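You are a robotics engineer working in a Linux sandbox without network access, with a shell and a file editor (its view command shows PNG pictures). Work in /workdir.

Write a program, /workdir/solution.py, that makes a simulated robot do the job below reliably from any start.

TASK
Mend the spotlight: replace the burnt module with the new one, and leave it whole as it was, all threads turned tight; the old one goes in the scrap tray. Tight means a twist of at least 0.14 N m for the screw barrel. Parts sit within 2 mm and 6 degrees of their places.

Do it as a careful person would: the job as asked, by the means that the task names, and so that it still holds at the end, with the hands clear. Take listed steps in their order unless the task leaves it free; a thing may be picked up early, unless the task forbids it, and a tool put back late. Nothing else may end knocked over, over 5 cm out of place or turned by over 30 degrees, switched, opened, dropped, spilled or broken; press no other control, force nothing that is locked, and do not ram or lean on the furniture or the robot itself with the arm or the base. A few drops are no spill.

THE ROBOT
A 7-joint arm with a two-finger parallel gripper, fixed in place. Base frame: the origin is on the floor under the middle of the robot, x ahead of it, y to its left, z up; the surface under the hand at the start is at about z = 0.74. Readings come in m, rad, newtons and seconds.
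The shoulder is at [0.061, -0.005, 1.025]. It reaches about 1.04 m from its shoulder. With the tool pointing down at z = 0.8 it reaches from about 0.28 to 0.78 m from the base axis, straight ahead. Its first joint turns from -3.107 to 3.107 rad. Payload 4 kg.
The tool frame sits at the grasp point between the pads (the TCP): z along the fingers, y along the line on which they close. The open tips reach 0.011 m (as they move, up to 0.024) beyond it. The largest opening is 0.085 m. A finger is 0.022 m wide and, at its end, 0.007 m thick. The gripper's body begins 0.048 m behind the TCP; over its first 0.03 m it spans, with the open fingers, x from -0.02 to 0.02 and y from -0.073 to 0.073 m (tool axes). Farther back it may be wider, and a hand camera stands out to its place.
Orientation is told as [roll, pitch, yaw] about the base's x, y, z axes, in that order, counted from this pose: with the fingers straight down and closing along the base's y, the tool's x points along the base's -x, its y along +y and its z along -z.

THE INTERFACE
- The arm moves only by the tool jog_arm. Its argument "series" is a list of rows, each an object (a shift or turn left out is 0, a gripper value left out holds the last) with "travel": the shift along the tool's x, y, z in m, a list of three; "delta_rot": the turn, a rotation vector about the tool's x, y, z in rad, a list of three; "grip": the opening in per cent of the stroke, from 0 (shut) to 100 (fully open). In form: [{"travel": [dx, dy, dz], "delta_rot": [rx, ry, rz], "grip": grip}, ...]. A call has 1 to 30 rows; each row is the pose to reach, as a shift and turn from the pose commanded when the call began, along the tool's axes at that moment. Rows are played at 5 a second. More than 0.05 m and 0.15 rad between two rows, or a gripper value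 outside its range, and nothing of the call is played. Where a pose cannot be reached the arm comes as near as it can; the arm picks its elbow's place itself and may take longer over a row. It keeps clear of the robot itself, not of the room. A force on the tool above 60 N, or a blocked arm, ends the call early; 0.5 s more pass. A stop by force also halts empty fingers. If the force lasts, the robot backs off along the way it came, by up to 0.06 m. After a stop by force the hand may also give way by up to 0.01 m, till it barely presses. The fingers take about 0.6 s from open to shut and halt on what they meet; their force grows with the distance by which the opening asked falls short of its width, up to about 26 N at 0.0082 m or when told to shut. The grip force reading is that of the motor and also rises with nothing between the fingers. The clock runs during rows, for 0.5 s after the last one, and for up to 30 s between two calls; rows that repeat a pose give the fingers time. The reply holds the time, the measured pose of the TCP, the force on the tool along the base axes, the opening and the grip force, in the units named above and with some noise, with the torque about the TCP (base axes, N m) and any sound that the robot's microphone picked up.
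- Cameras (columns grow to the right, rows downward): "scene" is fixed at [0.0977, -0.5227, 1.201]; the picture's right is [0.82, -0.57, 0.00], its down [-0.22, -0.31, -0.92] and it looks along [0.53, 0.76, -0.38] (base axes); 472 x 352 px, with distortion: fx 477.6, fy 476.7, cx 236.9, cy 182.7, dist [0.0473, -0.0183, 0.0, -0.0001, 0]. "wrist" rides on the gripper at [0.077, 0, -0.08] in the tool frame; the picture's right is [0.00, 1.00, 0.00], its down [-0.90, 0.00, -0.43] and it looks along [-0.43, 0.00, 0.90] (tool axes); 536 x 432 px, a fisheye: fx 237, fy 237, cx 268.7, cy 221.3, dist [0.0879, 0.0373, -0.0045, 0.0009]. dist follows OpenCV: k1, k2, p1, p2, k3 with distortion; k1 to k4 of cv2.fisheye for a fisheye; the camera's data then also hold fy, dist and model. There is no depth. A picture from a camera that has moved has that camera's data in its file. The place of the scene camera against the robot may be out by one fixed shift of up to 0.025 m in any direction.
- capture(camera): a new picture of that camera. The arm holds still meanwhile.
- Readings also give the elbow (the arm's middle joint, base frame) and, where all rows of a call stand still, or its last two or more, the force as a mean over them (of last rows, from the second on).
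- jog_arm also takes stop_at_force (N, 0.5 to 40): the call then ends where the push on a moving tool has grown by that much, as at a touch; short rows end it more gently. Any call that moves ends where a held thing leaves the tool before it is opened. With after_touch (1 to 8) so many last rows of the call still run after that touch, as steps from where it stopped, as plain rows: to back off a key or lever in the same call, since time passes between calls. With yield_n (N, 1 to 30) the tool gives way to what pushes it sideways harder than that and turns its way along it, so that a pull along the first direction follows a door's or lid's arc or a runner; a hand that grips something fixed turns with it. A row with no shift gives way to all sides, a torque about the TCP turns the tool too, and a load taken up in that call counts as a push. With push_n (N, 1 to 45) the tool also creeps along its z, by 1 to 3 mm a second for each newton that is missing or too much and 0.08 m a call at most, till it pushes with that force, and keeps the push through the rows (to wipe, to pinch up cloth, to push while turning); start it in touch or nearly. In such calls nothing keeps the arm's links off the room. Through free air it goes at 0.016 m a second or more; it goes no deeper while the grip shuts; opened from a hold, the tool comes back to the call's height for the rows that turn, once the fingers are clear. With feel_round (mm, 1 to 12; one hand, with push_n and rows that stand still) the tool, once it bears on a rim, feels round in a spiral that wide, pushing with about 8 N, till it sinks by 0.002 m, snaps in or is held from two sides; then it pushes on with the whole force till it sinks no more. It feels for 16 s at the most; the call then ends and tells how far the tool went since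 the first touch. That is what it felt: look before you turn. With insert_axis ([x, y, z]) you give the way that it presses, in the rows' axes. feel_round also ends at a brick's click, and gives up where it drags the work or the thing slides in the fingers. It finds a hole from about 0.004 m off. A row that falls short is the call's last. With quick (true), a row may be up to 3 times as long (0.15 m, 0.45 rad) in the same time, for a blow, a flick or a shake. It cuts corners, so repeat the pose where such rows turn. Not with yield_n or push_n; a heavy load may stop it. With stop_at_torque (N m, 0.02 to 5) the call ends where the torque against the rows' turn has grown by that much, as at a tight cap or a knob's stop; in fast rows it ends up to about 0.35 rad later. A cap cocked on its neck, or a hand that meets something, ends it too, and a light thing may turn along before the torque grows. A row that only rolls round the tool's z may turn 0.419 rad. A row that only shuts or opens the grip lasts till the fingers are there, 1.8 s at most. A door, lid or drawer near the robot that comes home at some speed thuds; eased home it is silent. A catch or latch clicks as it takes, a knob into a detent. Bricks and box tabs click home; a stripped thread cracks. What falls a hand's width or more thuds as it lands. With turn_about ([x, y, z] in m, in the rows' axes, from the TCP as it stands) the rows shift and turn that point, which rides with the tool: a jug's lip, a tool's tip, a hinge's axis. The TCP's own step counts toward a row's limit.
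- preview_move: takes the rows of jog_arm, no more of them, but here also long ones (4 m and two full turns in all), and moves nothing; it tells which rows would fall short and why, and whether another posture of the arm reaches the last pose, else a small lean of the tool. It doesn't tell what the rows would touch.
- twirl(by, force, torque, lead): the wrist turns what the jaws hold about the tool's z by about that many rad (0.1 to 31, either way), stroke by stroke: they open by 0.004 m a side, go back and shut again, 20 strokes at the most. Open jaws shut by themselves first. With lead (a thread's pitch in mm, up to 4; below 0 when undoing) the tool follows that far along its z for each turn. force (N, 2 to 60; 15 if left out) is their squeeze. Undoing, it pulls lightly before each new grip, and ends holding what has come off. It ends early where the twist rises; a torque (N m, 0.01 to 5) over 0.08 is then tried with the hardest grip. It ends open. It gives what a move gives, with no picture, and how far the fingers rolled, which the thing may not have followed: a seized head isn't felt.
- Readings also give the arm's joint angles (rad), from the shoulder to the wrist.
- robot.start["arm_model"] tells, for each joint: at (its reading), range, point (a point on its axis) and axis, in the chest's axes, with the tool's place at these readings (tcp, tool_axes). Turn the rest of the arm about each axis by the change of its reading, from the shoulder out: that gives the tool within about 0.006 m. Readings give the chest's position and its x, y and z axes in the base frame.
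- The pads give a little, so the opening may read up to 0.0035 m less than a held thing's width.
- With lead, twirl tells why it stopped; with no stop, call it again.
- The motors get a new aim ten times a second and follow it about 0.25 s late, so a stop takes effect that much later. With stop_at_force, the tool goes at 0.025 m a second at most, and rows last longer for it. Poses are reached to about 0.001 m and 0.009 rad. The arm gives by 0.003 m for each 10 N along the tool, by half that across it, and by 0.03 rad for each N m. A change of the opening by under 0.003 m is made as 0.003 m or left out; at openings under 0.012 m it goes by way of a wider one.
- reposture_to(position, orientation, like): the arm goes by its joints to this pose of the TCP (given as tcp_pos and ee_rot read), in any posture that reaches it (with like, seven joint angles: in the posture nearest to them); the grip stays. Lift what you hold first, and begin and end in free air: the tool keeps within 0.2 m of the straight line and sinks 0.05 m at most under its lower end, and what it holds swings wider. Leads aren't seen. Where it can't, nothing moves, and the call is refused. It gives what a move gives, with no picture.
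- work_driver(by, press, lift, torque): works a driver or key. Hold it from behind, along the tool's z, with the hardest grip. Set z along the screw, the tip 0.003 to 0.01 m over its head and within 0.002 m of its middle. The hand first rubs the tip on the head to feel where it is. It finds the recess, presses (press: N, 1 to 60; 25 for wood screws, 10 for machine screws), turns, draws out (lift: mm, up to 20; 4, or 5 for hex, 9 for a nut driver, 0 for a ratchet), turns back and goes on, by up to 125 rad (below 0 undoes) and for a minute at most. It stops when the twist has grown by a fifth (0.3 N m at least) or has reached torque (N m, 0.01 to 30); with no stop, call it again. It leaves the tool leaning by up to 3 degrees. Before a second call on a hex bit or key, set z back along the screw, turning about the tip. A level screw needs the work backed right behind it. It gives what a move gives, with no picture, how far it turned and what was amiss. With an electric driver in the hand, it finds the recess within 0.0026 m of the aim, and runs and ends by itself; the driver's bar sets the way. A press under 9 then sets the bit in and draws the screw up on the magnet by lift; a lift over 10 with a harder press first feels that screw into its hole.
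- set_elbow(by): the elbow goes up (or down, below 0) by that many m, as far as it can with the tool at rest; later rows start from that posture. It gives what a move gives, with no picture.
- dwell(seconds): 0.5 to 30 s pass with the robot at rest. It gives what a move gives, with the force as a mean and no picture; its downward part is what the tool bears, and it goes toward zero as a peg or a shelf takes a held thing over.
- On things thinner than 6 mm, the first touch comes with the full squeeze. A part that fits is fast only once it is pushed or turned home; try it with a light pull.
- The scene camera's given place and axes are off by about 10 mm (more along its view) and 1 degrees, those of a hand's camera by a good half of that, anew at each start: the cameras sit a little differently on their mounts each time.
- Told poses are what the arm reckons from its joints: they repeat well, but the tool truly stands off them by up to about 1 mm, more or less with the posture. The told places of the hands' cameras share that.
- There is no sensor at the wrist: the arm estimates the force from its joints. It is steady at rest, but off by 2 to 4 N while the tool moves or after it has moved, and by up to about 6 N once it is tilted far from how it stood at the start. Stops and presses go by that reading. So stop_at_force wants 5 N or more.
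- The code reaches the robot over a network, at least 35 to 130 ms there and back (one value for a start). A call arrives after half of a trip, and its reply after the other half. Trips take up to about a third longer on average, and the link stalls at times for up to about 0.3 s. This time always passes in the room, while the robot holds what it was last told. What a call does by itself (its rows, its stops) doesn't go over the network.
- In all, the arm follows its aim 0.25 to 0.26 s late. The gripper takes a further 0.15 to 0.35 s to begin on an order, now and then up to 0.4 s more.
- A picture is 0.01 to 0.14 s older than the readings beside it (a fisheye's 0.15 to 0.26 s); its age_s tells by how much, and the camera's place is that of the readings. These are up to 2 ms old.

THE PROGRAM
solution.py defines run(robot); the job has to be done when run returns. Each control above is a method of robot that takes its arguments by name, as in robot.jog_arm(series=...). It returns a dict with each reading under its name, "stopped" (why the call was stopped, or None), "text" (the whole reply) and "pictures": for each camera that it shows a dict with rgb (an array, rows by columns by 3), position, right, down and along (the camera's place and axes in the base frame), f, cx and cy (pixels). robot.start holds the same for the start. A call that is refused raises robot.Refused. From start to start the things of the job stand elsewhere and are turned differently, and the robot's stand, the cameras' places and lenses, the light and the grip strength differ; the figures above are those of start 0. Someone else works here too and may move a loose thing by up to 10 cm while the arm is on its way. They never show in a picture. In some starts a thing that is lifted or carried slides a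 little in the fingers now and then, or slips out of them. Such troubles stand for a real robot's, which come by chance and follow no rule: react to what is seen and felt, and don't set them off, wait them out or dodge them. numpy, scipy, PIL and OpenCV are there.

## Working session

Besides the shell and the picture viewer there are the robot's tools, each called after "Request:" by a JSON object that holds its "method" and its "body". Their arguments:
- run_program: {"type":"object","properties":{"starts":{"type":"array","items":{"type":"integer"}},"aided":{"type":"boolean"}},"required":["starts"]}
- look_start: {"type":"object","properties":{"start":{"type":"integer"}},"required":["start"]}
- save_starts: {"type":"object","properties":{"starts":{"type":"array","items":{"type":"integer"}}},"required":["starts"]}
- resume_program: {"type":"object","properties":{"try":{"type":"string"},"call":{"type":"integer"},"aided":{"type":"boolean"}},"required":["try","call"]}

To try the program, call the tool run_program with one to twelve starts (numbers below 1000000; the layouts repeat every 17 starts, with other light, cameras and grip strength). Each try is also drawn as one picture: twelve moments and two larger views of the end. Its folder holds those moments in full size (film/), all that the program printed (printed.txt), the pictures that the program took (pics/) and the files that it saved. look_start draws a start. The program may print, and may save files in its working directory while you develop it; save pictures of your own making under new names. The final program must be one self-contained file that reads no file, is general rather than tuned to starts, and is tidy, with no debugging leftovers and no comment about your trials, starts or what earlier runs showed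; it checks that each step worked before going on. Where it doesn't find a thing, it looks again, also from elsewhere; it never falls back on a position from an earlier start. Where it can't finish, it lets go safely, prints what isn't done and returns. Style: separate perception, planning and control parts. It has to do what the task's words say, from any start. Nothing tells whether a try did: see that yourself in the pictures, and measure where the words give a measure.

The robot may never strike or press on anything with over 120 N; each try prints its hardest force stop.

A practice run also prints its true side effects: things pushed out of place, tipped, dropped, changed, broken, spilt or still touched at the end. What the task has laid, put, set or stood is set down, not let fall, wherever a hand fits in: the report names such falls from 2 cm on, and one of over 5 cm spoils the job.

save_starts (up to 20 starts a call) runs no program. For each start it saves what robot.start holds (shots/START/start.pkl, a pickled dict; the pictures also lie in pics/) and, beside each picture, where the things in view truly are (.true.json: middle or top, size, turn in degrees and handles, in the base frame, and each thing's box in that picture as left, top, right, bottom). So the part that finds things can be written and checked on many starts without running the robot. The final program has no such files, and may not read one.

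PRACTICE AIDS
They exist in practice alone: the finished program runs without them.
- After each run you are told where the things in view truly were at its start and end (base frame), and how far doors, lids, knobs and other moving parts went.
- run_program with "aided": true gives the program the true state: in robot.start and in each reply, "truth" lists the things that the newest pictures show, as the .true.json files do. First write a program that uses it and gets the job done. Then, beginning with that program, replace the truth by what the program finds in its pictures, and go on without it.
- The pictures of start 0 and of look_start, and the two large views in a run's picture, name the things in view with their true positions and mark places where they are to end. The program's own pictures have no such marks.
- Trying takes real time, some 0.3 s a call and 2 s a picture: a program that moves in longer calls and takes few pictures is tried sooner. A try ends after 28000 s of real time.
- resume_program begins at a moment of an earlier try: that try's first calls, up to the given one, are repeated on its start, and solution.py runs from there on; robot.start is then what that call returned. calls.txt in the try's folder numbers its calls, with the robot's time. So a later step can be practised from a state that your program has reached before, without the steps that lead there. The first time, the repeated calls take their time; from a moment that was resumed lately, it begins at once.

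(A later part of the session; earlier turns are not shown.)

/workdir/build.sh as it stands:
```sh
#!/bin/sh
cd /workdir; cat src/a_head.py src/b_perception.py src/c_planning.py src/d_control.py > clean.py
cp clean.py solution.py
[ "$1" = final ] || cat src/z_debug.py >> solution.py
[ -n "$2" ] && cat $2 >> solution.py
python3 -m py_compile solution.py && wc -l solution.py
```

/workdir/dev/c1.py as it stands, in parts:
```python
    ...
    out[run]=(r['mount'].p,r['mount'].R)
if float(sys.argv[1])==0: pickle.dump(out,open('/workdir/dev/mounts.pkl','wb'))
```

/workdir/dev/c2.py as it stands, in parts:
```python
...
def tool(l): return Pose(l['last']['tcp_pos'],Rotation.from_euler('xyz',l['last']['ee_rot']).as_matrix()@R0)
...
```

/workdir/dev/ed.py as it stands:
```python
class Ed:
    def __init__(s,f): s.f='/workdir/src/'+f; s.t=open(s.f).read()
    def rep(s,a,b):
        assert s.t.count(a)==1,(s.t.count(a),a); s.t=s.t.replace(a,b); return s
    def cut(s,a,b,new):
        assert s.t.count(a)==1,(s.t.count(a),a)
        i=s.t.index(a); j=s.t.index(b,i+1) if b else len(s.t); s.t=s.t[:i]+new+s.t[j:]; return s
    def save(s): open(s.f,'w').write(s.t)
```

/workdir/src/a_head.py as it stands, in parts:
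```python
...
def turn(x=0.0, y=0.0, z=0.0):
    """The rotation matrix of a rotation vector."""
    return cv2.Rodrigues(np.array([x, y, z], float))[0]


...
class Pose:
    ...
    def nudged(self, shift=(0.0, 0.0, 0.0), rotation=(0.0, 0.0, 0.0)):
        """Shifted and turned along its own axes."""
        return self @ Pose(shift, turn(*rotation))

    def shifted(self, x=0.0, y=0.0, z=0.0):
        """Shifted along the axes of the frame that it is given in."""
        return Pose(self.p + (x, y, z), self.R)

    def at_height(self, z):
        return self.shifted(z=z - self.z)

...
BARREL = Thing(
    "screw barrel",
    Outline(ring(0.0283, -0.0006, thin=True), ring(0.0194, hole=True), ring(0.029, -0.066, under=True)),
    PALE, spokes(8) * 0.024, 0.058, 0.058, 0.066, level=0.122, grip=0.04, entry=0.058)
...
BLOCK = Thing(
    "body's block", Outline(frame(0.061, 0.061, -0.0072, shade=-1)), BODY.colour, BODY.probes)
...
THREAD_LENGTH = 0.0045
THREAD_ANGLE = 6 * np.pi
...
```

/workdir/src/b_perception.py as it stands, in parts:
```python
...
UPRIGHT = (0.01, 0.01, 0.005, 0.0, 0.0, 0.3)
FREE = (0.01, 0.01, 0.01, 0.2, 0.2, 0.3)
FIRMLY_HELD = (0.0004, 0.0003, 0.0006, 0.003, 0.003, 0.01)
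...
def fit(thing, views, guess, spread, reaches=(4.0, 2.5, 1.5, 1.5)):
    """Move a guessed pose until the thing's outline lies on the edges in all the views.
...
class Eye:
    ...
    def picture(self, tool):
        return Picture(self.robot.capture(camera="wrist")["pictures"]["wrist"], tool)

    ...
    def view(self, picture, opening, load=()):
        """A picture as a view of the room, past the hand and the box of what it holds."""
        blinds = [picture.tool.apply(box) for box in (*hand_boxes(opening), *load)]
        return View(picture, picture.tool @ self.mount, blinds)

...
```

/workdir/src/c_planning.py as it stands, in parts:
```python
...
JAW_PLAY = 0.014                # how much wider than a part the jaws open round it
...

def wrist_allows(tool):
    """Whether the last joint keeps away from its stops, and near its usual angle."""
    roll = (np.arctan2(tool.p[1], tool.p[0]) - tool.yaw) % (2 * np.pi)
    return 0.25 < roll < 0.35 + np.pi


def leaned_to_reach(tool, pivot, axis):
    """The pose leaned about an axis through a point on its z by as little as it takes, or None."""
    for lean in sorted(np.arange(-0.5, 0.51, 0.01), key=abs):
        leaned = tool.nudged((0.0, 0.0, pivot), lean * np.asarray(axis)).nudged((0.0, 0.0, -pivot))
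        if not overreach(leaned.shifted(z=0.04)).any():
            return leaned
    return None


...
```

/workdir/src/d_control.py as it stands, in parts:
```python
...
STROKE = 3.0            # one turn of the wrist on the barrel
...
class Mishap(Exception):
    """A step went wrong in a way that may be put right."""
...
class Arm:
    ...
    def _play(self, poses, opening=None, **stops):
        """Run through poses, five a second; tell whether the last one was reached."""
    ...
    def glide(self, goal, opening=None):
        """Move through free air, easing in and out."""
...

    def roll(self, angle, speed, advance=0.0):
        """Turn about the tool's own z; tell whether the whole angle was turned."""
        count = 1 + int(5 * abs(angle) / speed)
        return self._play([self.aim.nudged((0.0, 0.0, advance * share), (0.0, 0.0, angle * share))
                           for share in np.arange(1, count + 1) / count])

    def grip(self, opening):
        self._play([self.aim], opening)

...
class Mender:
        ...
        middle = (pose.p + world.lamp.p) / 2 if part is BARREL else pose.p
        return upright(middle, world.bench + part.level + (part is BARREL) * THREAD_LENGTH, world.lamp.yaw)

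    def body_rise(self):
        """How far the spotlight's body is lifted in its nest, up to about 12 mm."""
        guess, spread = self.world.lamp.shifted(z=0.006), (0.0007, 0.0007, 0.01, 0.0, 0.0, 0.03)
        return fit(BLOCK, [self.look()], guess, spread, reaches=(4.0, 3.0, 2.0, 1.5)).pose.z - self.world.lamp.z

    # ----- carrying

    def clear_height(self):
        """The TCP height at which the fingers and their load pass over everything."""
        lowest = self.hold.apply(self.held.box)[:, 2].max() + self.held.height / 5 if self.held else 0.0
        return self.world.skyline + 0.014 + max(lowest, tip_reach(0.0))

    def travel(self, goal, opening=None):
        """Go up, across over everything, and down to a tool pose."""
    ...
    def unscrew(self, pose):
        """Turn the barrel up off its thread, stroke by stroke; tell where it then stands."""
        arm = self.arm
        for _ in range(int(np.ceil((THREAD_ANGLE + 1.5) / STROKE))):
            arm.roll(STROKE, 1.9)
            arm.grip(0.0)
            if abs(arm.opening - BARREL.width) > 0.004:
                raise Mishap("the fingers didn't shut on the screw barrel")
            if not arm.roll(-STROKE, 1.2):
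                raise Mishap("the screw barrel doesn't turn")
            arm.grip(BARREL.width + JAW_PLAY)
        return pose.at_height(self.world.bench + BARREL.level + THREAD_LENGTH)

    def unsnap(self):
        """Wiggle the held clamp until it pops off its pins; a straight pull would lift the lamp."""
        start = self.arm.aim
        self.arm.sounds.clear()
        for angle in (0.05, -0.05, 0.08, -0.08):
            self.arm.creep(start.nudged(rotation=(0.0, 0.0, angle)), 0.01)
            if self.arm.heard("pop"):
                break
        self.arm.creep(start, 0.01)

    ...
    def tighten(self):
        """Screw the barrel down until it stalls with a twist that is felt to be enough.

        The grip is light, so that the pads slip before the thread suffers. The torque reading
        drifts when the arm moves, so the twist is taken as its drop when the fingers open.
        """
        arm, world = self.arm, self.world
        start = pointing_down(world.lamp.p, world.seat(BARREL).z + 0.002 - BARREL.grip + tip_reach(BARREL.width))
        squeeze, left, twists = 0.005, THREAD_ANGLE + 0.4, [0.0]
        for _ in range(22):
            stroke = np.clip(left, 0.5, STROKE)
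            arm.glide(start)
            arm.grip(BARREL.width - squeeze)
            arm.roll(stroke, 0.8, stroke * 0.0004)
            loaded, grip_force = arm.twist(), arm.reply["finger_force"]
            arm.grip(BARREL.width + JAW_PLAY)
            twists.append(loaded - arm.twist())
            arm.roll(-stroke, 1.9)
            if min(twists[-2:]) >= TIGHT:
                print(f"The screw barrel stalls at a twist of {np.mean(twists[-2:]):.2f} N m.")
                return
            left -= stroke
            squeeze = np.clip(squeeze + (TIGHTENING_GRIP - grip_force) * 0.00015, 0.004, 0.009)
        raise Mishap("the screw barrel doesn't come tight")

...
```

Request:
{"method": "run_program", "body": {"starts": [112,113,114,115,116,117,118,119,120,121,122,123]}}

```text
start 112: the program ran to its end; ended at 452 s after 236 calls; force stops 0; side effects: none; picture: runs/021_start112/film.png
truly, at the start (base frame, m): module middle [0.552, 0.38, 0.759], turned -90.0 degrees; frosted lens middle [0.592, 0.18, 0.852], turned -90.0 degrees; screw barrel middle [0.592, 0.18, 0.829], turned -90.0 degrees; scrap tray top [0.552, -0.05, 0.744], turned -63.0 degrees
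truly, at the end (base frame, m): module middle [0.552, 0.38, 0.759], turned -90.0 degrees; frosted lens middle [0.593, 0.18, 0.852], turned 156.0 degrees; screw barrel middle [0.592, 0.18, 0.834], turned 41.0 degrees; scrap tray top [0.552, -0.05, 0.744], turned -63.0 degrees; spotlight body middle [0.592, 0.18, 0.784], turned -90.0 degrees; leaflet middle [0.805, 0.17, 0.873], turned -87.0 degrees; scrap tray middle [0.552, -0.05, 0.755], turned -63.0 degrees
Trying again: the screw barrel is still fast on the body.
Trying again: the screw barrel is still fast on the body.
Trying again: the screw barrel is still fast on the body.
Trying again: the screw barrel is still fast on the body.
Trying again: the screw barrel is still fast on the body.
Stopping: the screw barrel couldn't be moved in 5 attempts.
Not done: take off the screw barrel; take off the frosted lens; take off the reflector cup; take off the module clamp; put the burnt module in the scrap tray; fit the new module; fit the module clamp; fit the reflector cup; fit the frosted lens; fit the screw barrel; take the hand away.

start 113: the program ran to its end; ended at 465 s after 236 calls; force stops 0; side effects: none; picture: runs/021_start113/film.png
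truly, at the start (base frame, m): module middle [0.602, 0.38, 0.759], turned -90.0 degrees; frosted lens middle [0.642, 0.18, 0.852], turned -90.0 degrees; screw barrel middle [0.642, 0.18, 0.829], turned -90.0 degrees; scrap tray top [0.654, -0.078, 0.744], turned -98.0 degrees; spotlight body middle [0.642, 0.18, 0.784], turned -90.0 degrees; scrap tray middle [0.654, -0.078, 0.755], turned -98.0 degrees
truly, at the end (base frame, m): module middle [0.602, 0.38, 0.759], turned -90.0 degrees; frosted lens middle [0.642, 0.181, 0.852], turned -174.0 degrees; screw barrel middle [0.642, 0.18, 0.834], turned 38.0 degrees; scrap tray top [0.654, -0.078, 0.744], turned -98.0 degrees; spotlight body middle [0.642, 0.18, 0.784], turned -89.0 degrees; scrap tray middle [0.654, -0.078, 0.755], turned -98.0 degrees; leaflet middle [0.898, 0.06, 0.873], turned -94.0 degrees
Trying again: the screw barrel is still fast on the body.
Trying again: the screw barrel is still fast on the body.
Trying again: the screw barrel is still fast on the body.
Trying again: the screw barrel is still fast on the body.
Trying again: the screw barrel is still fast on the body.
Stopping: the screw barrel couldn't be moved in 5 attempts.
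Not done: take off the screw barrel; take off the frosted lens; take off the reflector cup; take off the module clamp; put the burnt module in the scrap tray; fit the new module; fit the module clamp; fit the reflector cup; fit the frosted lens; fit the screw barrel; take the hand away.

start 114: the program ran to its end; ended at 449 s after 236 calls; force stops 0; side effects: none; picture: runs/021_start114/film.png
truly, at the start (base frame, m): module middle [0.602, 0.33, 0.759], turned -90.0 degrees; frosted lens middle [0.642, 0.13, 0.852], turned -90.0 degrees; screw barrel middle [0.642, 0.13, 0.829], turned -90.0 degrees; scrap tray top [0.665, -0.04, 0.744], turned -100.0 degrees; scrap tray middle [0.665, -0.04, 0.755], turned -100.0 degrees; spotlight body middle [0.642, 0.13, 0.784], turned -90.0 degrees; bulb body middle [0.602, -0.362, 0.78], turned 0.0 degrees
truly, at the end (base frame, m): module middle [0.602, 0.33, 0.759], turned -90.0 degrees; frosted lens middle [0.642, 0.13, 0.852], turned -175.0 degrees; screw barrel middle [0.642, 0.13, 0.834], turned 40.0 degrees; scrap tray top [0.665, -0.04, 0.744], turned -100.0 degrees; spotlight body middle [0.642, 0.13, 0.784], turned -89.0 degrees; scrap tray middle [0.665, -0.04, 0.755], turned -100.0 degrees; leaflet middle [0.918, 0.134, 0.873], turned -73.0 degrees
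Trying again: the screw barrel is still fast on the body.
Trying again: the screw barrel is still fast on the body.
Trying again: the screw barrel is still fast on the body.
Trying again: the screw barrel is still fast on the body.
Trying again: the screw barrel is still fast on the body.
Stopping: the screw barrel couldn't be moved in 5 attempts.
Not done: take off the screw barrel; take off the frosted lens; take off the reflector cup; take off the module clamp; put the burnt module in the scrap tray; fit the new module; fit the module clamp; fit the reflector cup; fit the frosted lens; fit the screw barrel; take the hand away.

start 115: the program ran to its end; ended at 462 s after 240 calls; force stops 0; side effects: none; picture: runs/021_start115/film.png
truly, at the start (base frame, m): module middle [0.652, 0.38, 0.759], turned -90.0 degrees; frosted lens middle [0.692, 0.18, 0.852], turned -90.0 degrees; screw barrel middle [0.692, 0.18, 0.829], turned -90.0 degrees; scrap tray top [0.749, -0.014, 0.744], turned -85.0 degrees
truly, at the end (base frame, m): module middle [0.652, 0.38, 0.759], turned -90.0 degrees; frosted lens middle [0.691, 0.181, 0.852], turned 177.0 degrees; screw barrel middle [0.691, 0.18, 0.834], turned 38.0 degrees; scrap tray top [0.749, -0.014, 0.744], turned -85.0 degrees; spotlight body middle [0.691, 0.18, 0.784], turned -90.0 degrees; scrap tray middle [0.749, -0.014, 0.755], turned -85.0 degrees
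Trying again: the screw barrel is still fast on the body.
Trying again: the screw barrel is still fast on the body.
Trying again: the screw barrel is still fast on the body.
Trying again: the screw barrel is still fast on the body.
Trying again: the screw barrel is still fast on the body.
Stopping: the screw barrel couldn't be moved in 5 attempts.
Not done: take off the screw barrel; take off the frosted lens; take off the reflector cup; take off the module clamp; put the burnt module in the scrap tray; fit the new module; fit the module clamp; fit the reflector cup; fit the frosted lens; fit the screw barrel; take the hand away.

start 116: the program ran to its end; ended at 454 s after 236 calls; force stops 0; side effects: none; picture: runs/021_start116/film.png
truly, at the start (base frame, m): module middle [0.702, 0.28, 0.759], turned -90.0 degrees; frosted lens middle [0.742, 0.08, 0.852], turned -90.0 degrees; screw barrel middle [0.742, 0.08, 0.829], turned -90.0 degrees; scrap tray top [0.734, -0.188, 0.744], turned -82.0 degrees; bulb body middle [0.702, -0.412, 0.78], turned 0.0 degrees; scrap tray middle [0.734, -0.188, 0.755], turned -82.0 degrees; bulb body middle [0.702, -0.49, 0.78], turned 0.0 degrees; bulb driver middle [0.787, -0.412, 0.761], turned -90.0 degrees
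truly, at the end (base frame, m): module middle [0.702, 0.28, 0.759], turned -90.0 degrees; frosted lens middle [0.742, 0.081, 0.852], turned 150.0 degrees; screw barrel middle [0.742, 0.08, 0.834], turned 38.0 degrees; scrap tray top [0.734, -0.188, 0.744], turned -82.0 degrees; spotlight body middle [0.742, 0.08, 0.784], turned -89.0 degrees
Trying again: the screw barrel is still fast on the body.
Trying again: the screw barrel is still fast on the body.
Trying again: the screw barrel is still fast on the body.
Trying again: the screw barrel is still fast on the body.
Trying again: the screw barrel is still fast on the body.
Stopping: the screw barrel couldn't be moved in 5 attempts.
Not done: take off the screw barrel; take off the frosted lens; take off the reflector cup; take off the module clamp; put the burnt module in the scrap tray; fit the new module; fit the module clamp; fit the reflector cup; fit the frosted lens; fit the screw barrel; take the hand away.

start 117: the program ran to its end; ended at 468 s after 244 calls; force stops 0; side effects: none; picture: runs/021_start117/film.png
truly, at the start (base frame, m): module middle [0.652, 0.43, 0.759], turned -90.0 degrees; frosted lens middle [0.692, 0.23, 0.852], turned -90.0 degrees; screw barrel middle [0.692, 0.23, 0.829], turned -90.0 degrees; scrap tray top [0.603, 0.049, 0.744], turned -111.0 degrees; bulb body middle [0.652, -0.262, 0.78], turned 0.0 degrees; scrap tray middle [0.603, 0.049, 0.755], turned -111.0 degrees; bulb body middle [0.652, -0.34, 0.78], turned 0.0 degrees; bulb driver middle [0.737, -0.262, 0.761], turned -90.0 degrees; bulb body middle [0.652, -0.418, 0.78], turned 0.0 degrees
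truly, at the end (base frame, m): module middle [0.652, 0.43, 0.759], turned -90.0 degrees; frosted lens middle [0.691, 0.231, 0.852], turned -166.0 degrees; screw barrel middle [0.692, 0.23, 0.834], turned 39.0 degrees; scrap tray top [0.603, 0.049, 0.744], turned -111.0 degrees; spotlight body middle [0.692, 0.23, 0.784], turned -90.0 degrees; scrap tray middle [0.603, 0.049, 0.755], turned -111.0 degrees
Trying again: the screw barrel is still fast on the body.
Trying again: the screw barrel is still fast on the body.
Trying again: the screw barrel is still fast on the body.
Trying again: the screw barrel is still fast on the body.
Trying again: the screw barrel is still fast on the body.
Stopping: the screw barrel couldn't be moved in 5 attempts.
Not done: take off the screw barrel; take off the frosted lens; take off the reflector cup; take off the module clamp; put the burnt module in the scrap tray; fit the new module; fit the module clamp; fit the reflector cup; fit the frosted lens; fit the screw barrel; take the hand away.

start 118: the program ran to its end; ended at 472 s after 236 calls; force stops 0; side effects: none; picture: runs/021_start118/film.png
truly, at the start (base frame, m): module middle [0.652, 0.38, 0.759], turned -90.0 degrees; frosted lens middle [0.692, 0.18, 0.852], turned -90.0 degrees; screw barrel middle [0.692, 0.18, 0.829], turned -90.0 degrees; scrap tray top [0.585, -0.062, 0.744], turned -123.0 degrees; scrap tray middle [0.585, -0.062, 0.755], turned -123.0 degrees; spotlight body middle [0.692, 0.18, 0.784], turned -90.0 degrees
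truly, at the end (base frame, m): module middle [0.652, 0.38, 0.759], turned -90.0 degrees; frosted lens middle [0.693, 0.181, 0.852], turned 180.0 degrees; screw barrel middle [0.692, 0.18, 0.834], turned 37.0 degrees; scrap tray top [0.585, -0.062, 0.744], turned -123.0 degrees; spotlight body middle [0.692, 0.18, 0.784], turned -89.0 degrees; scrap tray middle [0.585, -0.062, 0.755], turned -123.0 degrees
Trying again: the screw barrel is still fast on the body.
Trying again: the screw barrel is still fast on the body.
Trying again: the screw barrel is still fast on the body.
Trying again: the screw barrel is still fast on the body.
Trying again: the screw barrel is still fast on the body.
Stopping: the screw barrel couldn't be moved in 5 attempts.
Not done: take off the screw barrel; take off the frosted lens; take off the reflector cup; take off the module clamp; put the burnt module in the scrap tray; fit the new module; fit the module clamp; fit the reflector cup; fit the frosted lens; fit the screw barrel; take the hand away.

start 119: the program ran to its end; ended at 454 s after 229 calls; force stops 0; side effects: none; picture: runs/021_start119/film.png
truly, at the start (base frame, m): module middle [0.602, 0.33, 0.759], turned -90.0 degrees; frosted lens middle [0.642, 0.13, 0.852], turned -90.0 degrees; screw barrel middle [0.642, 0.13, 0.829], turned -90.0 degrees; scrap tray top [0.549, -0.117, 0.744], turned -114.0 degrees; spotlight body middle [0.642, 0.13, 0.784], turned -90.0 degrees; scrap tray middle [0.549, -0.117, 0.755], turned -114.0 degrees
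truly, at the end (base frame, m): module middle [0.602, 0.33, 0.759], turned -90.0 degrees; frosted lens middle [0.642, 0.131, 0.852], turned -160.0 degrees; screw barrel middle [0.642, 0.13, 0.834], turned 37.0 degrees; scrap tray top [0.549, -0.117, 0.744], turned -114.0 degrees; spotlight body middle [0.642, 0.13, 0.784], turned -89.0 degrees; leaflet middle [0.851, 0.18, 0.873], turned -94.0 degrees; scrap tray middle [0.549, -0.117, 0.755], turned -114.0 degrees
Trying again: the screw barrel is still fast on the body.
Trying again: the screw barrel is still fast on the body.
Trying again: the screw barrel doesn't turn.
Trying again: the screw barrel is still fast on the body.
Trying again: the screw barrel is still fast on the body.
Stopping: the screw barrel couldn't be moved in 5 attempts.
Not done: take off the screw barrel; take off the frosted lens; take off the reflector cup; take off the module clamp; put the burnt module in the scrap tray; fit the new module; fit the module clamp; fit the reflector cup; fit the frosted lens; fit the screw barrel; take the hand away.

start 120: the program ran to its end; ended at 461 s after 240 calls; force stops 0; side effects: none; picture: runs/021_start120/film.png
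truly, at the start (base frame, m): module middle [0.702, 0.23, 0.759], turned -90.0 degrees; frosted lens middle [0.742, 0.03, 0.852], turned -90.0 degrees; screw barrel middle [0.742, 0.03, 0.829], turned -90.0 degrees; scrap tray top [0.642, -0.238, 0.744], turned -128.0 degrees
truly, at the end (base frame, m): module middle [0.702, 0.23, 0.759], turned -90.0 degrees; frosted lens middle [0.742, 0.03, 0.852], turned -179.0 degrees; screw barrel middle [0.742, 0.03, 0.834], turned 38.0 degrees; scrap tray top [0.642, -0.238, 0.744], turned -128.0 degrees; spotlight body middle [0.742, 0.03, 0.784], turned -90.0 degrees
Trying again: the screw barrel is still fast on the body.
Trying again: the screw barrel is still fast on the body.
Trying again: the screw barrel is still fast on the body.
Trying again: the screw barrel is still fast on the body.
Trying again: the screw barrel is still fast on the body.
Stopping: the screw barrel couldn't be moved in 5 attempts.
Not done: take off the screw barrel; take off the frosted lens; take off the reflector cup; take off the module clamp; put the burnt module in the scrap tray; fit the new module; fit the module clamp; fit the reflector cup; fit the frosted lens; fit the screw barrel; take the hand away.

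start 121: the program ran to its end; ended at 454 s after 236 calls; force stops 0; side effects: none; picture: runs/021_start121/film.png
truly, at the start (base frame, m): module middle [0.552, 0.28, 0.759], turned -90.0 degrees; frosted lens middle [0.592, 0.08, 0.852], turned -90.0 degrees; screw barrel middle [0.592, 0.08, 0.829], turned -90.0 degrees; scrap tray top [0.573, -0.159, 0.744], turned -129.0 degrees; spotlight body middle [0.592, 0.08, 0.784], turned -90.0 degrees; leaflet middle [0.785, 0.174, 0.873], turned -77.0 degrees
truly, at the end (base frame, m): module middle [0.552, 0.28, 0.759], turned -90.0 degrees; frosted lens middle [0.592, 0.08, 0.852], turned 174.0 degrees; screw barrel middle [0.592, 0.08, 0.834], turned 38.0 degrees; scrap tray top [0.573, -0.159, 0.744], turned -129.0 degrees; spotlight body middle [0.592, 0.08, 0.784], turned -90.0 degrees; leaflet middle [0.785, 0.174, 0.873], turned -77.0 degrees; scrap tray middle [0.573, -0.159, 0.755], turned -129.0 degrees
Trying again: the screw barrel is still fast on the body.
Trying again: the screw barrel is still fast on the body.
Trying again: the screw barrel is still fast on the body.
Trying again: the screw barrel is still fast on the body.
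Trying again: the screw barrel is still fast on the body.
Stopping: the screw barrel couldn't be moved in 5 attempts.
Not done: take off the screw barrel; take off the frosted lens; take off the reflector cup; take off the module clamp; put the burnt module in the scrap tray; fit the new module; fit the module clamp; fit the reflector cup; fit the frosted lens; fit the screw barrel; take the hand away.

start 122: the program ran to its end; ended at 468 s after 240 calls; force stops 0; side effects: none; picture: runs/021_start122/film.png
truly, at the start (base frame, m): module middle [0.652, 0.28, 0.759], turned -90.0 degrees; frosted lens middle [0.692, 0.08, 0.852], turned -90.0 degrees; screw barrel middle [0.692, 0.08, 0.829], turned -90.0 degrees; scrap tray top [0.63, -0.174, 0.744], turned -61.0 degrees; spotlight body middle [0.692, 0.08, 0.784], turned -90.0 degrees
truly, at the end (base frame, m): module middle [0.652, 0.28, 0.759], turned -90.0 degrees; frosted lens middle [0.692, 0.08, 0.852], turned 126.0 degrees; screw barrel middle [0.692, 0.08, 0.834], turned 39.0 degrees; scrap tray top [0.63, -0.174, 0.744], turned -61.0 degrees; spotlight body middle [0.692, 0.08, 0.784], turned -89.0 degrees; leaflet middle [0.917, 0.137, 0.873], turned -81.0 degrees
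Trying again: the screw barrel is still fast on the body.
Trying again: the screw barrel is still fast on the body.
Trying again: the screw barrel is still fast on the body.
Trying again: the screw barrel is still fast on the body.
Trying again: the screw barrel is still fast on the body.
Stopping: the screw barrel couldn't be moved in 5 attempts.
Not done: take off the screw barrel; take off the frosted lens; take off the reflector cup; take off the module clamp; put the burnt module in the scrap tray; fit the new module; fit the module clamp; fit the reflector cup; fit the frosted lens; fit the screw barrel; take the hand away.

start 123: the program ran to its end; ended at 452 s after 236 calls; force stops 0; side effects: none; picture: runs/021_start123/film.png
truly, at the start (base frame, m): module middle [0.602, 0.33, 0.759], turned -90.0 degrees; frosted lens middle [0.642, 0.13, 0.852], turned -90.0 degrees; screw barrel middle [0.642, 0.13, 0.829], turned -90.0 degrees; scrap tray top [0.612, -0.052, 0.744], turned -99.0 degrees; spotlight body middle [0.642, 0.13, 0.784], turned -90.0 degrees
truly, at the end (base frame, m): module middle [0.602, 0.33, 0.759], turned -90.0 degrees; frosted lens middle [0.642, 0.13, 0.852], turned 175.0 degrees; screw barrel middle [0.642, 0.13, 0.834], turned 39.0 degrees; scrap tray top [0.612, -0.052, 0.744], turned -99.0 degrees; spotlight body middle [0.642, 0.13, 0.784], turned -90.0 degrees; scrap tray middle [0.612, -0.052, 0.755], turned -99.0 degrees; leaflet middle [0.875, 0.213, 0.873], turned -75.0 degrees
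Trying again: the screw barrel is still fast on the body.
Trying again: the screw barrel is still fast on the body.
Trying again: the screw barrel is still fast on the body.
Trying again: the screw barrel is still fast on the body.
Trying again: the screw barrel is still fast on the body.
Stopping: the screw barrel couldn't be moved in 5 attempts.
Not done: take off the screw barrel; take off the frosted lens; take off the reflector cup; take off the module clamp; put the burnt module in the scrap tray; fit the new module; fit the module clamp; fit the reflector cup; fit the frosted lens; fit the screw barrel; take the hand away.
```

```bash
cd /workdir && grep -h "fit body" runs/021_start112/log.txt | head -2; grep -B6 -A8 "doesn't turn" runs/021_start119/log.txt | cut -c1-260; python3 - <<'E'
import sys; sys.path.insert(0,'/workdir/dev')
from ed import Ed
e=Ed('d_control.py')
e.cut('        guess, spread = self.world.lamp.shifted(z=0.006)','    # ----- carrying','''        view, lamp = self.eye.view(self.eye.picture(self.arm.pose), self.arm.opening), self.world.lamp
        match = fit(BLOCK, [view], lamp.shifted(z=0.006), RISING, reaches=(4.0, 3.0, 2.0, 1.5))
        return match.pose.z - lamp.z

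''').save()
Ed('b_perception.py').rep('FREE = (','RISING = (0.0007, 0.0007, 0.01, 0.0, 0.0, 0.03)\nFREE = (').save()
E
./build.sh; python3 dev/ev.py runs/021*/log.txt | grep -v '!!'
```

```text
  95.8 c53        fit body's block (v9) <592.2 180.5 811.2 y-90.0 t0.0> -> 0.00<592.2 180.5 811.2 y-90.0 t0.0>
 181.5 c97        fit body's block (v13) <592.3 181.2 812.9 y-90.0 t0.0> -> 0.00<592.3 181.2 812.9 y-90.0 t0.0>
 248.1 c127        . jog_arm {} [642.  129.2 844.5] [0.002, -0.001, 1.714] F [1.5, 1.7, 0.0] T [-0.32, 0.2, -0.01] w 0.0584 23.4   
 252.7 c129        . jog_arm {} [642.2 129.1 844.2] [0.0, 0.002, -1.571] F [-0.3, 0.1, 2.4] T [-0.22, 0.1, -0.18] w 0.0724 0.0   
 257.6 c131        . jog_arm {} [642.  129.6 844.7] [0.003, 0.0, 1.712] F [-3.3, 2.0, 0.7] T [-0.02, -0.09, -0.36] w 0.0584 23.5   
 262.1 c133        . jog_arm {} [642.4 129.4 844.3] [-0.002, 0.0, -1.571] F [-0.2, 1.2, 0.8] T [-0.21, -0.06, -0.2] w 0.0724 0.1   
 267.4 c135        . jog_arm {} [641.9 129.3 844.5] [-0.001, 0.0, 1.712] F [0.2, 2.8, 0.9] T [-0.41, -0.1, -0.19] w 0.0584 23.6   
 270.4 c136        . jog_arm {} [642.3 128.9 844.7] [-0.002, -0.005, -1.861] F [2.3, 1.1, 1.9] T [-0.25, 0.28, -0.55] w 0.058 23.0  stopped in row 12: the held thing left the tool; the command 
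 270.4 c136     !! RAISE unscrew the screw barrel doesn't turn
 270.4 c136   > recover 
 272.0 c137       . dwell  [642.2 128.9 844.8] [-0.002, -0.004, -1.861] F [1.8, 1.2, 2.0] T [-0.17, 0.31, -0.23] w 0.058 23.3   
 273.6 c138       . jog_arm {} [642.3 128.9 844.8] [-0.002, -0.004, -1.861] F [2.1, 1.4, 1.9] T [-0.18, 0.29, -0.21] w 0.0652 0.0   
 275.2 c139   > pick  screw barrel
 275.2 c139    > take_hold  screw barrel
 275.2 c139     > locate  screw barrel
 275.2 c139      > sight  screw barrel <642.5 129.3 865.3 y-89.8 t0.0>
 277.0 c141       = search_level screw barrel (v16) 0.8653 [0.6425 0.1293 0.8653] 0.0200 (..) -> 0.94<642.4 129.2 865.3 y-89.9 t0.0>
1279 solution.py
021_start112 p8 barrel@shut_on dx0.0 dz1.6 dt0.1; 
021_start113 
021_start114 p8 barrel@shut_on dx0.0 dz1.3 dt0.0; 
021_start115 
021_start116 p8 barrel@shut_on dx0.0 dz2.0 dt-0.1; 
021_start117 p12 barrel@shut_on dx-0.1 dz1.0 dt-0.6; 
021_start118 
021_start119 
021_start120 p10 barrel@shut_on dx0.1 dz0.9 dt-0.1; 
021_start121 
021_start122 p10 barrel@shut_on dx0.0 dz0.9 dt-0.1; 
021_start123 
('hand', 'screw barrel') 118 0.75:117/p20 0.76:113/p8 0.76:118/p24 0.76:119/p8 0.76:120/p10
```

```bash
cd /workdir && python3 - <<'E'
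import sys; sys.path.insert(0,'/workdir/dev')
from ed import Ed
e=Ed('c_planning.py')
e.cut('def wrist_allows','def leaned_to','''def wrist_roll(tool):
    """How far the last joint is from its stop; it rolls the way that tightens, up to a full turn."""
    return (np.arctan2(tool.p[1], tool.p[0]) - tool.yaw) % (2 * np.pi)


def wrist_allows(tool):
    return 0.25 < wrist_roll(tool) < 0.35 + np.pi


''').save()
e=Ed('d_control.py')
e.cut('    def roll(self','    def grip','''    def roll_to(self, roll, speed, lead=0.0):
        """Turn about the tool's own z, advancing by the lead for each radian; tell how far it turned."""
        start = wrist_roll(self.aim)
        count = 1 + int(5 * abs(roll - start) / speed)
        self._play([self.aim.nudged((0.0, 0.0, lead * angle), (0.0, 0.0, angle))
                    for angle in (roll - start) * np.arange(1, count + 1) / count])
        return wrist_roll(self.aim) - start

''')
e.cut('        for _ in range(int(np.ceil((THREAD_ANGLE','    def unsnap','''        start, left = arm.aim, THREAD_ANGLE + 1.5
        rest = min(wrist_roll(start), 2.5)
        for _ in range(12):
            arm.roll_to(rest + STROKE, 1.9)
            arm.grip(0.0)
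            if abs(arm.opening - BARREL.width) > 0.004:
                raise Mishap("the fingers didn't shut on the screw barrel")
            left += arm.roll_to(rest, 1.2)
            arm.grip(BARREL.width + JAW_PLAY)
            if left < 0:
                arm.roll_to(rest, 1.9)
                arm.glide(start)
                return pose.at_height(self.world.bench + BARREL.level + THREAD_LENGTH)
        raise Mishap("the screw barrel doesn't turn")

''')
e.rep('''            stroke = np.clip(left, 0.5, STROKE)
''','').rep('''            arm.roll(stroke, 0.8, stroke * 0.0004)
''','''            left -= arm.roll_to(wrist_roll(start) + np.clip(left, 0.5, STROKE), 0.8, lead=0.0004)
''').rep('arm.roll(-stroke, 1.9)','arm.roll_to(wrist_roll(start), 1.9)').rep('''            left -= stroke
''','').save()
E
sed -i 's/\[:60\]/[:90]/' src/z_debug.py; ./build.sh
```

```text
1287 solution.py
```

Request:
{"method": "run_program", "body": {"starts": [112,113,114,115,116,117,118,119,120,121,122,123], "aided": true}}

```text
start 112: the program ran to its end; ended at 487 s after 340 calls; force stops 0; side effects: none; picture: runs/022_start112/film.png
truly, at the start (base frame, m): module middle [0.552, 0.38, 0.759], turned -90.0 degrees; frosted lens middle [0.592, 0.18, 0.852], turned -90.0 degrees; screw barrel middle [0.592, 0.18, 0.829], turned -90.0 degrees; scrap tray top [0.552, -0.05, 0.744], turned -63.0 degrees
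truly, at the end (base frame, m): frosted lens middle [0.593, 0.18, 0.852], turned -90.0 degrees; screw barrel middle [0.592, 0.18, 0.829], turned 33.0 degrees; burnt module middle [0.552, -0.049, 0.745], turned -90.0 degrees; scrap tray top [0.552, -0.05, 0.744], turned -63.0 degrees; spotlight body middle [0.592, 0.18, 0.784], turned -91.0 degrees; leaflet middle [0.805, 0.17, 0.873], turned -87.0 degrees; scrap tray middle [0.552, -0.05, 0.755], turned -63.0 degrees
The screw barrel stalls at a twist of 0.35 N m.
The spotlight is mended and tight, and the burnt module is in the scrap tray.

start 113: the program ran to its end; ended at 500 s after 340 calls; force stops 0; side effects: none; picture: runs/022_start113/film.png
truly, at the start (base frame, m): module middle [0.602, 0.38, 0.759], turned -90.0 degrees; frosted lens middle [0.642, 0.18, 0.852], turned -90.0 degrees; screw barrel middle [0.642, 0.18, 0.829], turned -90.0 degrees; scrap tray top [0.654, -0.078, 0.744], turned -98.0 degrees; spotlight body middle [0.642, 0.18, 0.784], turned -90.0 degrees; scrap tray middle [0.654, -0.078, 0.755], turned -98.0 degrees
truly, at the end (base frame, m): frosted lens middle [0.641, 0.18, 0.852], turned -90.0 degrees; screw barrel middle [0.642, 0.18, 0.829], turned 33.0 degrees; burnt module middle [0.653, -0.079, 0.745], turned -90.0 degrees; scrap tray top [0.654, -0.078, 0.744], turned -98.0 degrees; spotlight body middle [0.642, 0.18, 0.784], turned -91.0 degrees; scrap tray middle [0.654, -0.078, 0.755], turned -98.0 degrees; leaflet middle [0.898, 0.06, 0.873], turned -94.0 degrees
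The screw barrel stalls at a twist of 0.30 N m.
The spotlight is mended and tight, and the burnt module is in the scrap tray.

start 114: the program ran to its end; ended at 485 s after 342 calls; force stops 0; side effects: none; picture: runs/022_start114/film.png
truly, at the start (base frame, m): module middle [0.602, 0.33, 0.759], turned -90.0 degrees; frosted lens middle [0.642, 0.13, 0.852], turned -90.0 degrees; screw barrel middle [0.642, 0.13, 0.829], turned -90.0 degrees; scrap tray top [0.665, -0.04, 0.744], turned -100.0 degrees; scrap tray middle [0.665, -0.04, 0.755], turned -100.0 degrees; spotlight body middle [0.642, 0.13, 0.784], turned -90.0 degrees; bulb body middle [0.602, -0.362, 0.78], turned 0.0 degrees
truly, at the end (base frame, m): frosted lens middle [0.642, 0.131, 0.852], turned -88.0 degrees; screw barrel middle [0.642, 0.13, 0.829], turned 32.0 degrees; burnt module middle [0.666, -0.041, 0.745], turned -90.0 degrees; scrap tray top [0.665, -0.04, 0.744], turned -100.0 degrees; spotlight body middle [0.642, 0.13, 0.784], turned -91.0 degrees; scrap tray middle [0.665, -0.04, 0.755], turned -100.0 degrees; leaflet middle [0.918, 0.134, 0.873], turned -73.0 degrees
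The screw barrel stalls at a twist of 0.34 N m.
The spotlight is mended and tight, and the burnt module is in the scrap tray.

start 115: the program ran to its end; ended at 521 s after 359 calls; force stops 0; side effects: none; picture: runs/022_start115/film.png
truly, at the start (base frame, m): module middle [0.652, 0.38, 0.759], turned -90.0 degrees; frosted lens middle [0.692, 0.18, 0.852], turned -90.0 degrees; screw barrel middle [0.692, 0.18, 0.829], turned -90.0 degrees; scrap tray top [0.749, -0.014, 0.744], turned -85.0 degrees
truly, at the end (base frame, m): frosted lens middle [0.691, 0.18, 0.852], turned -89.0 degrees; screw barrel middle [0.692, 0.18, 0.829], turned 33.0 degrees; burnt module middle [0.751, -0.015, 0.745], turned -90.0 degrees; scrap tray top [0.75, -0.014, 0.744], turned -85.0 degrees; spotlight body middle [0.692, 0.18, 0.784], turned -91.0 degrees; scrap tray middle [0.75, -0.014, 0.755], turned -85.0 degrees
The screw barrel stalls at a twist of 0.41 N m.
The spotlight is mended and tight, and the burnt module is in the scrap tray.

start 116: the program ran to its end; ended at 501 s after 351 calls; force stops 0; side effects: none; picture: runs/022_start116/film.png
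truly, at the start (base frame, m): module middle [0.702, 0.28, 0.759], turned -90.0 degrees; frosted lens middle [0.742, 0.08, 0.852], turned -90.0 degrees; screw barrel middle [0.742, 0.08, 0.829], turned -90.0 degrees; scrap tray top [0.734, -0.188, 0.744], turned -82.0 degrees; bulb body middle [0.702, -0.412, 0.78], turned 0.0 degrees; scrap tray middle [0.734, -0.188, 0.755], turned -82.0 degrees; bulb body middle [0.702, -0.49, 0.78], turned 0.0 degrees; bulb driver middle [0.787, -0.412, 0.761], turned -90.0 degrees
truly, at the end (base frame, m): frosted lens middle [0.742, 0.08, 0.852], turned -98.0 degrees; screw barrel middle [0.742, 0.08, 0.829], turned 32.0 degrees; burnt module middle [0.741, -0.191, 0.745], turned -90.0 degrees; scrap tray top [0.735, -0.188, 0.744], turned -82.0 degrees; spotlight body middle [0.742, 0.08, 0.784], turned -91.0 degrees
The screw barrel stalls at a twist of 0.51 N m.
The spotlight is mended and tight, and the burnt module is in the scrap tray.

start 117: the program ran to its end; ended at 511 s after 356 calls; force stops 0; side effects: none; picture: runs/022_start117/film.png
truly, at the start (base frame, m): module middle [0.652, 0.43, 0.759], turned -90.0 degrees; frosted lens middle [0.692, 0.23, 0.852], turned -90.0 degrees; screw barrel middle [0.692, 0.23, 0.829], turned -90.0 degrees; scrap tray top [0.603, 0.049, 0.744], turned -111.0 degrees; bulb body middle [0.652, -0.262, 0.78], turned 0.0 degrees; scrap tray middle [0.603, 0.049, 0.755], turned -111.0 degrees; bulb body middle [0.652, -0.34, 0.78], turned 0.0 degrees; bulb driver middle [0.737, -0.262, 0.761], turned -90.0 degrees; bulb body middle [0.652, -0.418, 0.78], turned 0.0 degrees
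truly, at the end (base frame, m): frosted lens middle [0.691, 0.23, 0.852], turned -89.0 degrees; screw barrel middle [0.692, 0.23, 0.829], turned 33.0 degrees; burnt module middle [0.603, 0.05, 0.745], turned -90.0 degrees; scrap tray top [0.603, 0.049, 0.744], turned -111.0 degrees; spotlight body middle [0.692, 0.23, 0.784], turned -91.0 degrees; scrap tray middle [0.603, 0.049, 0.755], turned -111.0 degrees
The screw barrel stalls at a twist of 0.31 N m.
The spotlight is mended and tight, and the burnt module is in the scrap tray.

start 118: the program ran to its end; ended at 530 s after 351 calls; force stops 0; side effects: none; picture: runs/022_start118/film.png
truly, at the start (base frame, m): module middle [0.652, 0.38, 0.759], turned -90.0 degrees; frosted lens middle [0.692, 0.18, 0.852], turned -90.0 degrees; screw barrel middle [0.692, 0.18, 0.829], turned -90.0 degrees; scrap tray top [0.585, -0.062, 0.744], turned -123.0 degrees; scrap tray middle [0.585, -0.062, 0.755], turned -123.0 degrees; spotlight body middle [0.692, 0.18, 0.784], turned -90.0 degrees
truly, at the end (base frame, m): frosted lens middle [0.692, 0.18, 0.852], turned -84.0 degrees; screw barrel middle [0.692, 0.18, 0.829], turned 33.0 degrees; burnt module middle [0.586, -0.062, 0.745], turned -90.0 degrees; scrap tray top [0.586, -0.062, 0.744], turned -123.0 degrees; spotlight body middle [0.692, 0.18, 0.784], turned -91.0 degrees; scrap tray middle [0.586, -0.062, 0.755], turned -123.0 degrees
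The screw barrel stalls at a twist of 0.39 N m.
The spotlight is mended and tight, and the burnt module is in the scrap tray.

start 119: the program ran to its end; ended at 395 s after 271 calls; force stops 0; side effects: none; picture: runs/022_start119/film.png
truly, at the start (base frame, m): module middle [0.602, 0.33, 0.759], turned -90.0 degrees; frosted lens middle [0.642, 0.13, 0.852], turned -90.0 degrees; screw barrel middle [0.642, 0.13, 0.829], turned -90.0 degrees; scrap tray top [0.549, -0.117, 0.744], turned -114.0 degrees; spotlight body middle [0.642, 0.13, 0.784], turned -90.0 degrees; scrap tray middle [0.549, -0.117, 0.755], turned -114.0 degrees
truly, at the end (base frame, m): module middle [0.643, 0.13, 0.814], turned -90.0 degrees; reflector cup middle [0.422, 0.196, 0.756], turned -89.0 degrees; frosted lens middle [0.527, 0.225, 0.746], turned -89.0 degrees; module clamp middle [0.444, 0.107, 0.744], turned -89.0 degrees; screw barrel middle [0.513, 0.105, 0.773], turned 36.0 degrees; burnt module middle [0.548, -0.118, 0.745], turned -89.0 degrees; scrap tray top [0.549, -0.117, 0.744], turned -114.0 degrees; spotlight body middle [0.642, 0.13, 0.784], turned -91.0 degrees; leaflet middle [0.851, 0.18, 0.873], turned -94.0 degrees; scrap tray middle [0.549, -0.117, 0.755], turned -114.0 degrees
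Trying again: the hand met something on its way down.
Trying again: the hand met something on its way down.
Trying again: the hand met something on its way down.
Trying again: the hand met something on its way down.
Trying again: the hand met something on its way down.
Stopping: the module clamp couldn't be moved in 5 attempts.
Not done: fit the module clamp; fit the reflector cup; fit the frosted lens; fit the screw barrel; take the hand away.

start 120: the program ran to its end; ended at 536 s after 382 calls; force stops 0; side effects: none; picture: runs/022_start120/film.png
truly, at the start (base frame, m): module middle [0.702, 0.23, 0.759], turned -90.0 degrees; frosted lens middle [0.742, 0.03, 0.852], turned -90.0 degrees; screw barrel middle [0.742, 0.03, 0.829], turned -90.0 degrees; scrap tray top [0.642, -0.238, 0.744], turned -128.0 degrees
truly, at the end (base frame, m): frosted lens middle [0.743, 0.03, 0.852], turned -89.0 degrees; screw barrel middle [0.742, 0.03, 0.829], turned 33.0 degrees; burnt module middle [0.642, -0.238, 0.745], turned -90.0 degrees; scrap tray top [0.642, -0.238, 0.744], turned -128.0 degrees; spotlight body middle [0.742, 0.03, 0.784], turned -91.0 degrees
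The screw barrel stalls at a twist of 0.37 N m.
The spotlight is mended and tight, and the burnt module is in the scrap tray.

start 121: the program ran to its end; ended at 498 s after 340 calls; force stops 0; side effects: none; picture: runs/022_start121/film.png
truly, at the start (base frame, m): module middle [0.552, 0.28, 0.759], turned -90.0 degrees; frosted lens middle [0.592, 0.08, 0.852], turned -90.0 degrees; screw barrel middle [0.592, 0.08, 0.829], turned -90.0 degrees; scrap tray top [0.573, -0.159, 0.744], turned -129.0 degrees; spotlight body middle [0.592, 0.08, 0.784], turned -90.0 degrees; leaflet middle [0.785, 0.174, 0.873], turned -77.0 degrees
truly, at the end (base frame, m): frosted lens middle [0.592, 0.08, 0.852], turned -90.0 degrees; screw barrel middle [0.592, 0.08, 0.829], turned 34.0 degrees; burnt module middle [0.574, -0.158, 0.745], turned -90.0 degrees; scrap tray top [0.574, -0.159, 0.744], turned -129.0 degrees; spotlight body middle [0.592, 0.08, 0.784], turned -91.0 degrees; leaflet middle [0.785, 0.174, 0.873], turned -77.0 degrees; scrap tray middle [0.574, -0.159, 0.755], turned -129.0 degrees
The screw barrel stalls at a twist of 0.36 N m.
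The spotlight is mended and tight, and the burnt module is in the scrap tray.

start 122: the program ran to its end; ended at 521 s after 354 calls; force stops 0; side effects: none; picture: runs/022_start122/film.png
truly, at the start (base frame, m): module middle [0.652, 0.28, 0.759], turned -90.0 degrees; frosted lens middle [0.692, 0.08, 0.852], turned -90.0 degrees; screw barrel middle [0.692, 0.08, 0.829], turned -90.0 degrees; scrap tray top [0.63, -0.174, 0.744], turned -61.0 degrees; spotlight body middle [0.692, 0.08, 0.784], turned -90.0 degrees
truly, at the end (base frame, m): frosted lens middle [0.693, 0.08, 0.852], turned -91.0 degrees; screw barrel middle [0.692, 0.08, 0.829], turned 34.0 degrees; burnt module middle [0.63, -0.175, 0.745], turned -90.0 degrees; scrap tray top [0.63, -0.175, 0.744], turned -61.0 degrees; spotlight body middle [0.692, 0.08, 0.784], turned -91.0 degrees; leaflet middle [0.917, 0.137, 0.873], turned -81.0 degrees
The screw barrel stalls at a twist of 0.40 N m.
The spotlight is mended and tight, and the burnt module is in the scrap tray.

start 123: the program ran to its end; ended at 497 s after 347 calls; force stops 0; side effects: none; picture: runs/022_start123/film.png
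truly, at the start (base frame, m): module middle [0.602, 0.33, 0.759], turned -90.0 degrees; frosted lens middle [0.642, 0.13, 0.852], turned -90.0 degrees; screw barrel middle [0.642, 0.13, 0.829], turned -90.0 degrees; scrap tray top [0.612, -0.052, 0.744], turned -99.0 degrees; spotlight body middle [0.642, 0.13, 0.784], turned -90.0 degrees
truly, at the end (base frame, m): frosted lens middle [0.641, 0.13, 0.852], turned -92.0 degrees; screw barrel middle [0.642, 0.13, 0.829], turned 34.0 degrees; burnt module middle [0.612, -0.053, 0.745], turned -90.0 degrees; scrap tray top [0.612, -0.052, 0.744], turned -99.0 degrees; spotlight body middle [0.642, 0.13, 0.784], turned -91.0 degrees; scrap tray middle [0.612, -0.052, 0.755], turned -99.0 degrees; leaflet middle [0.875, 0.213, 0.873], turned -75.0 degrees
The screw barrel stalls at a twist of 0.30 N m.
The spotlight is mended and tight, and the burnt module is in the scrap tray.
```

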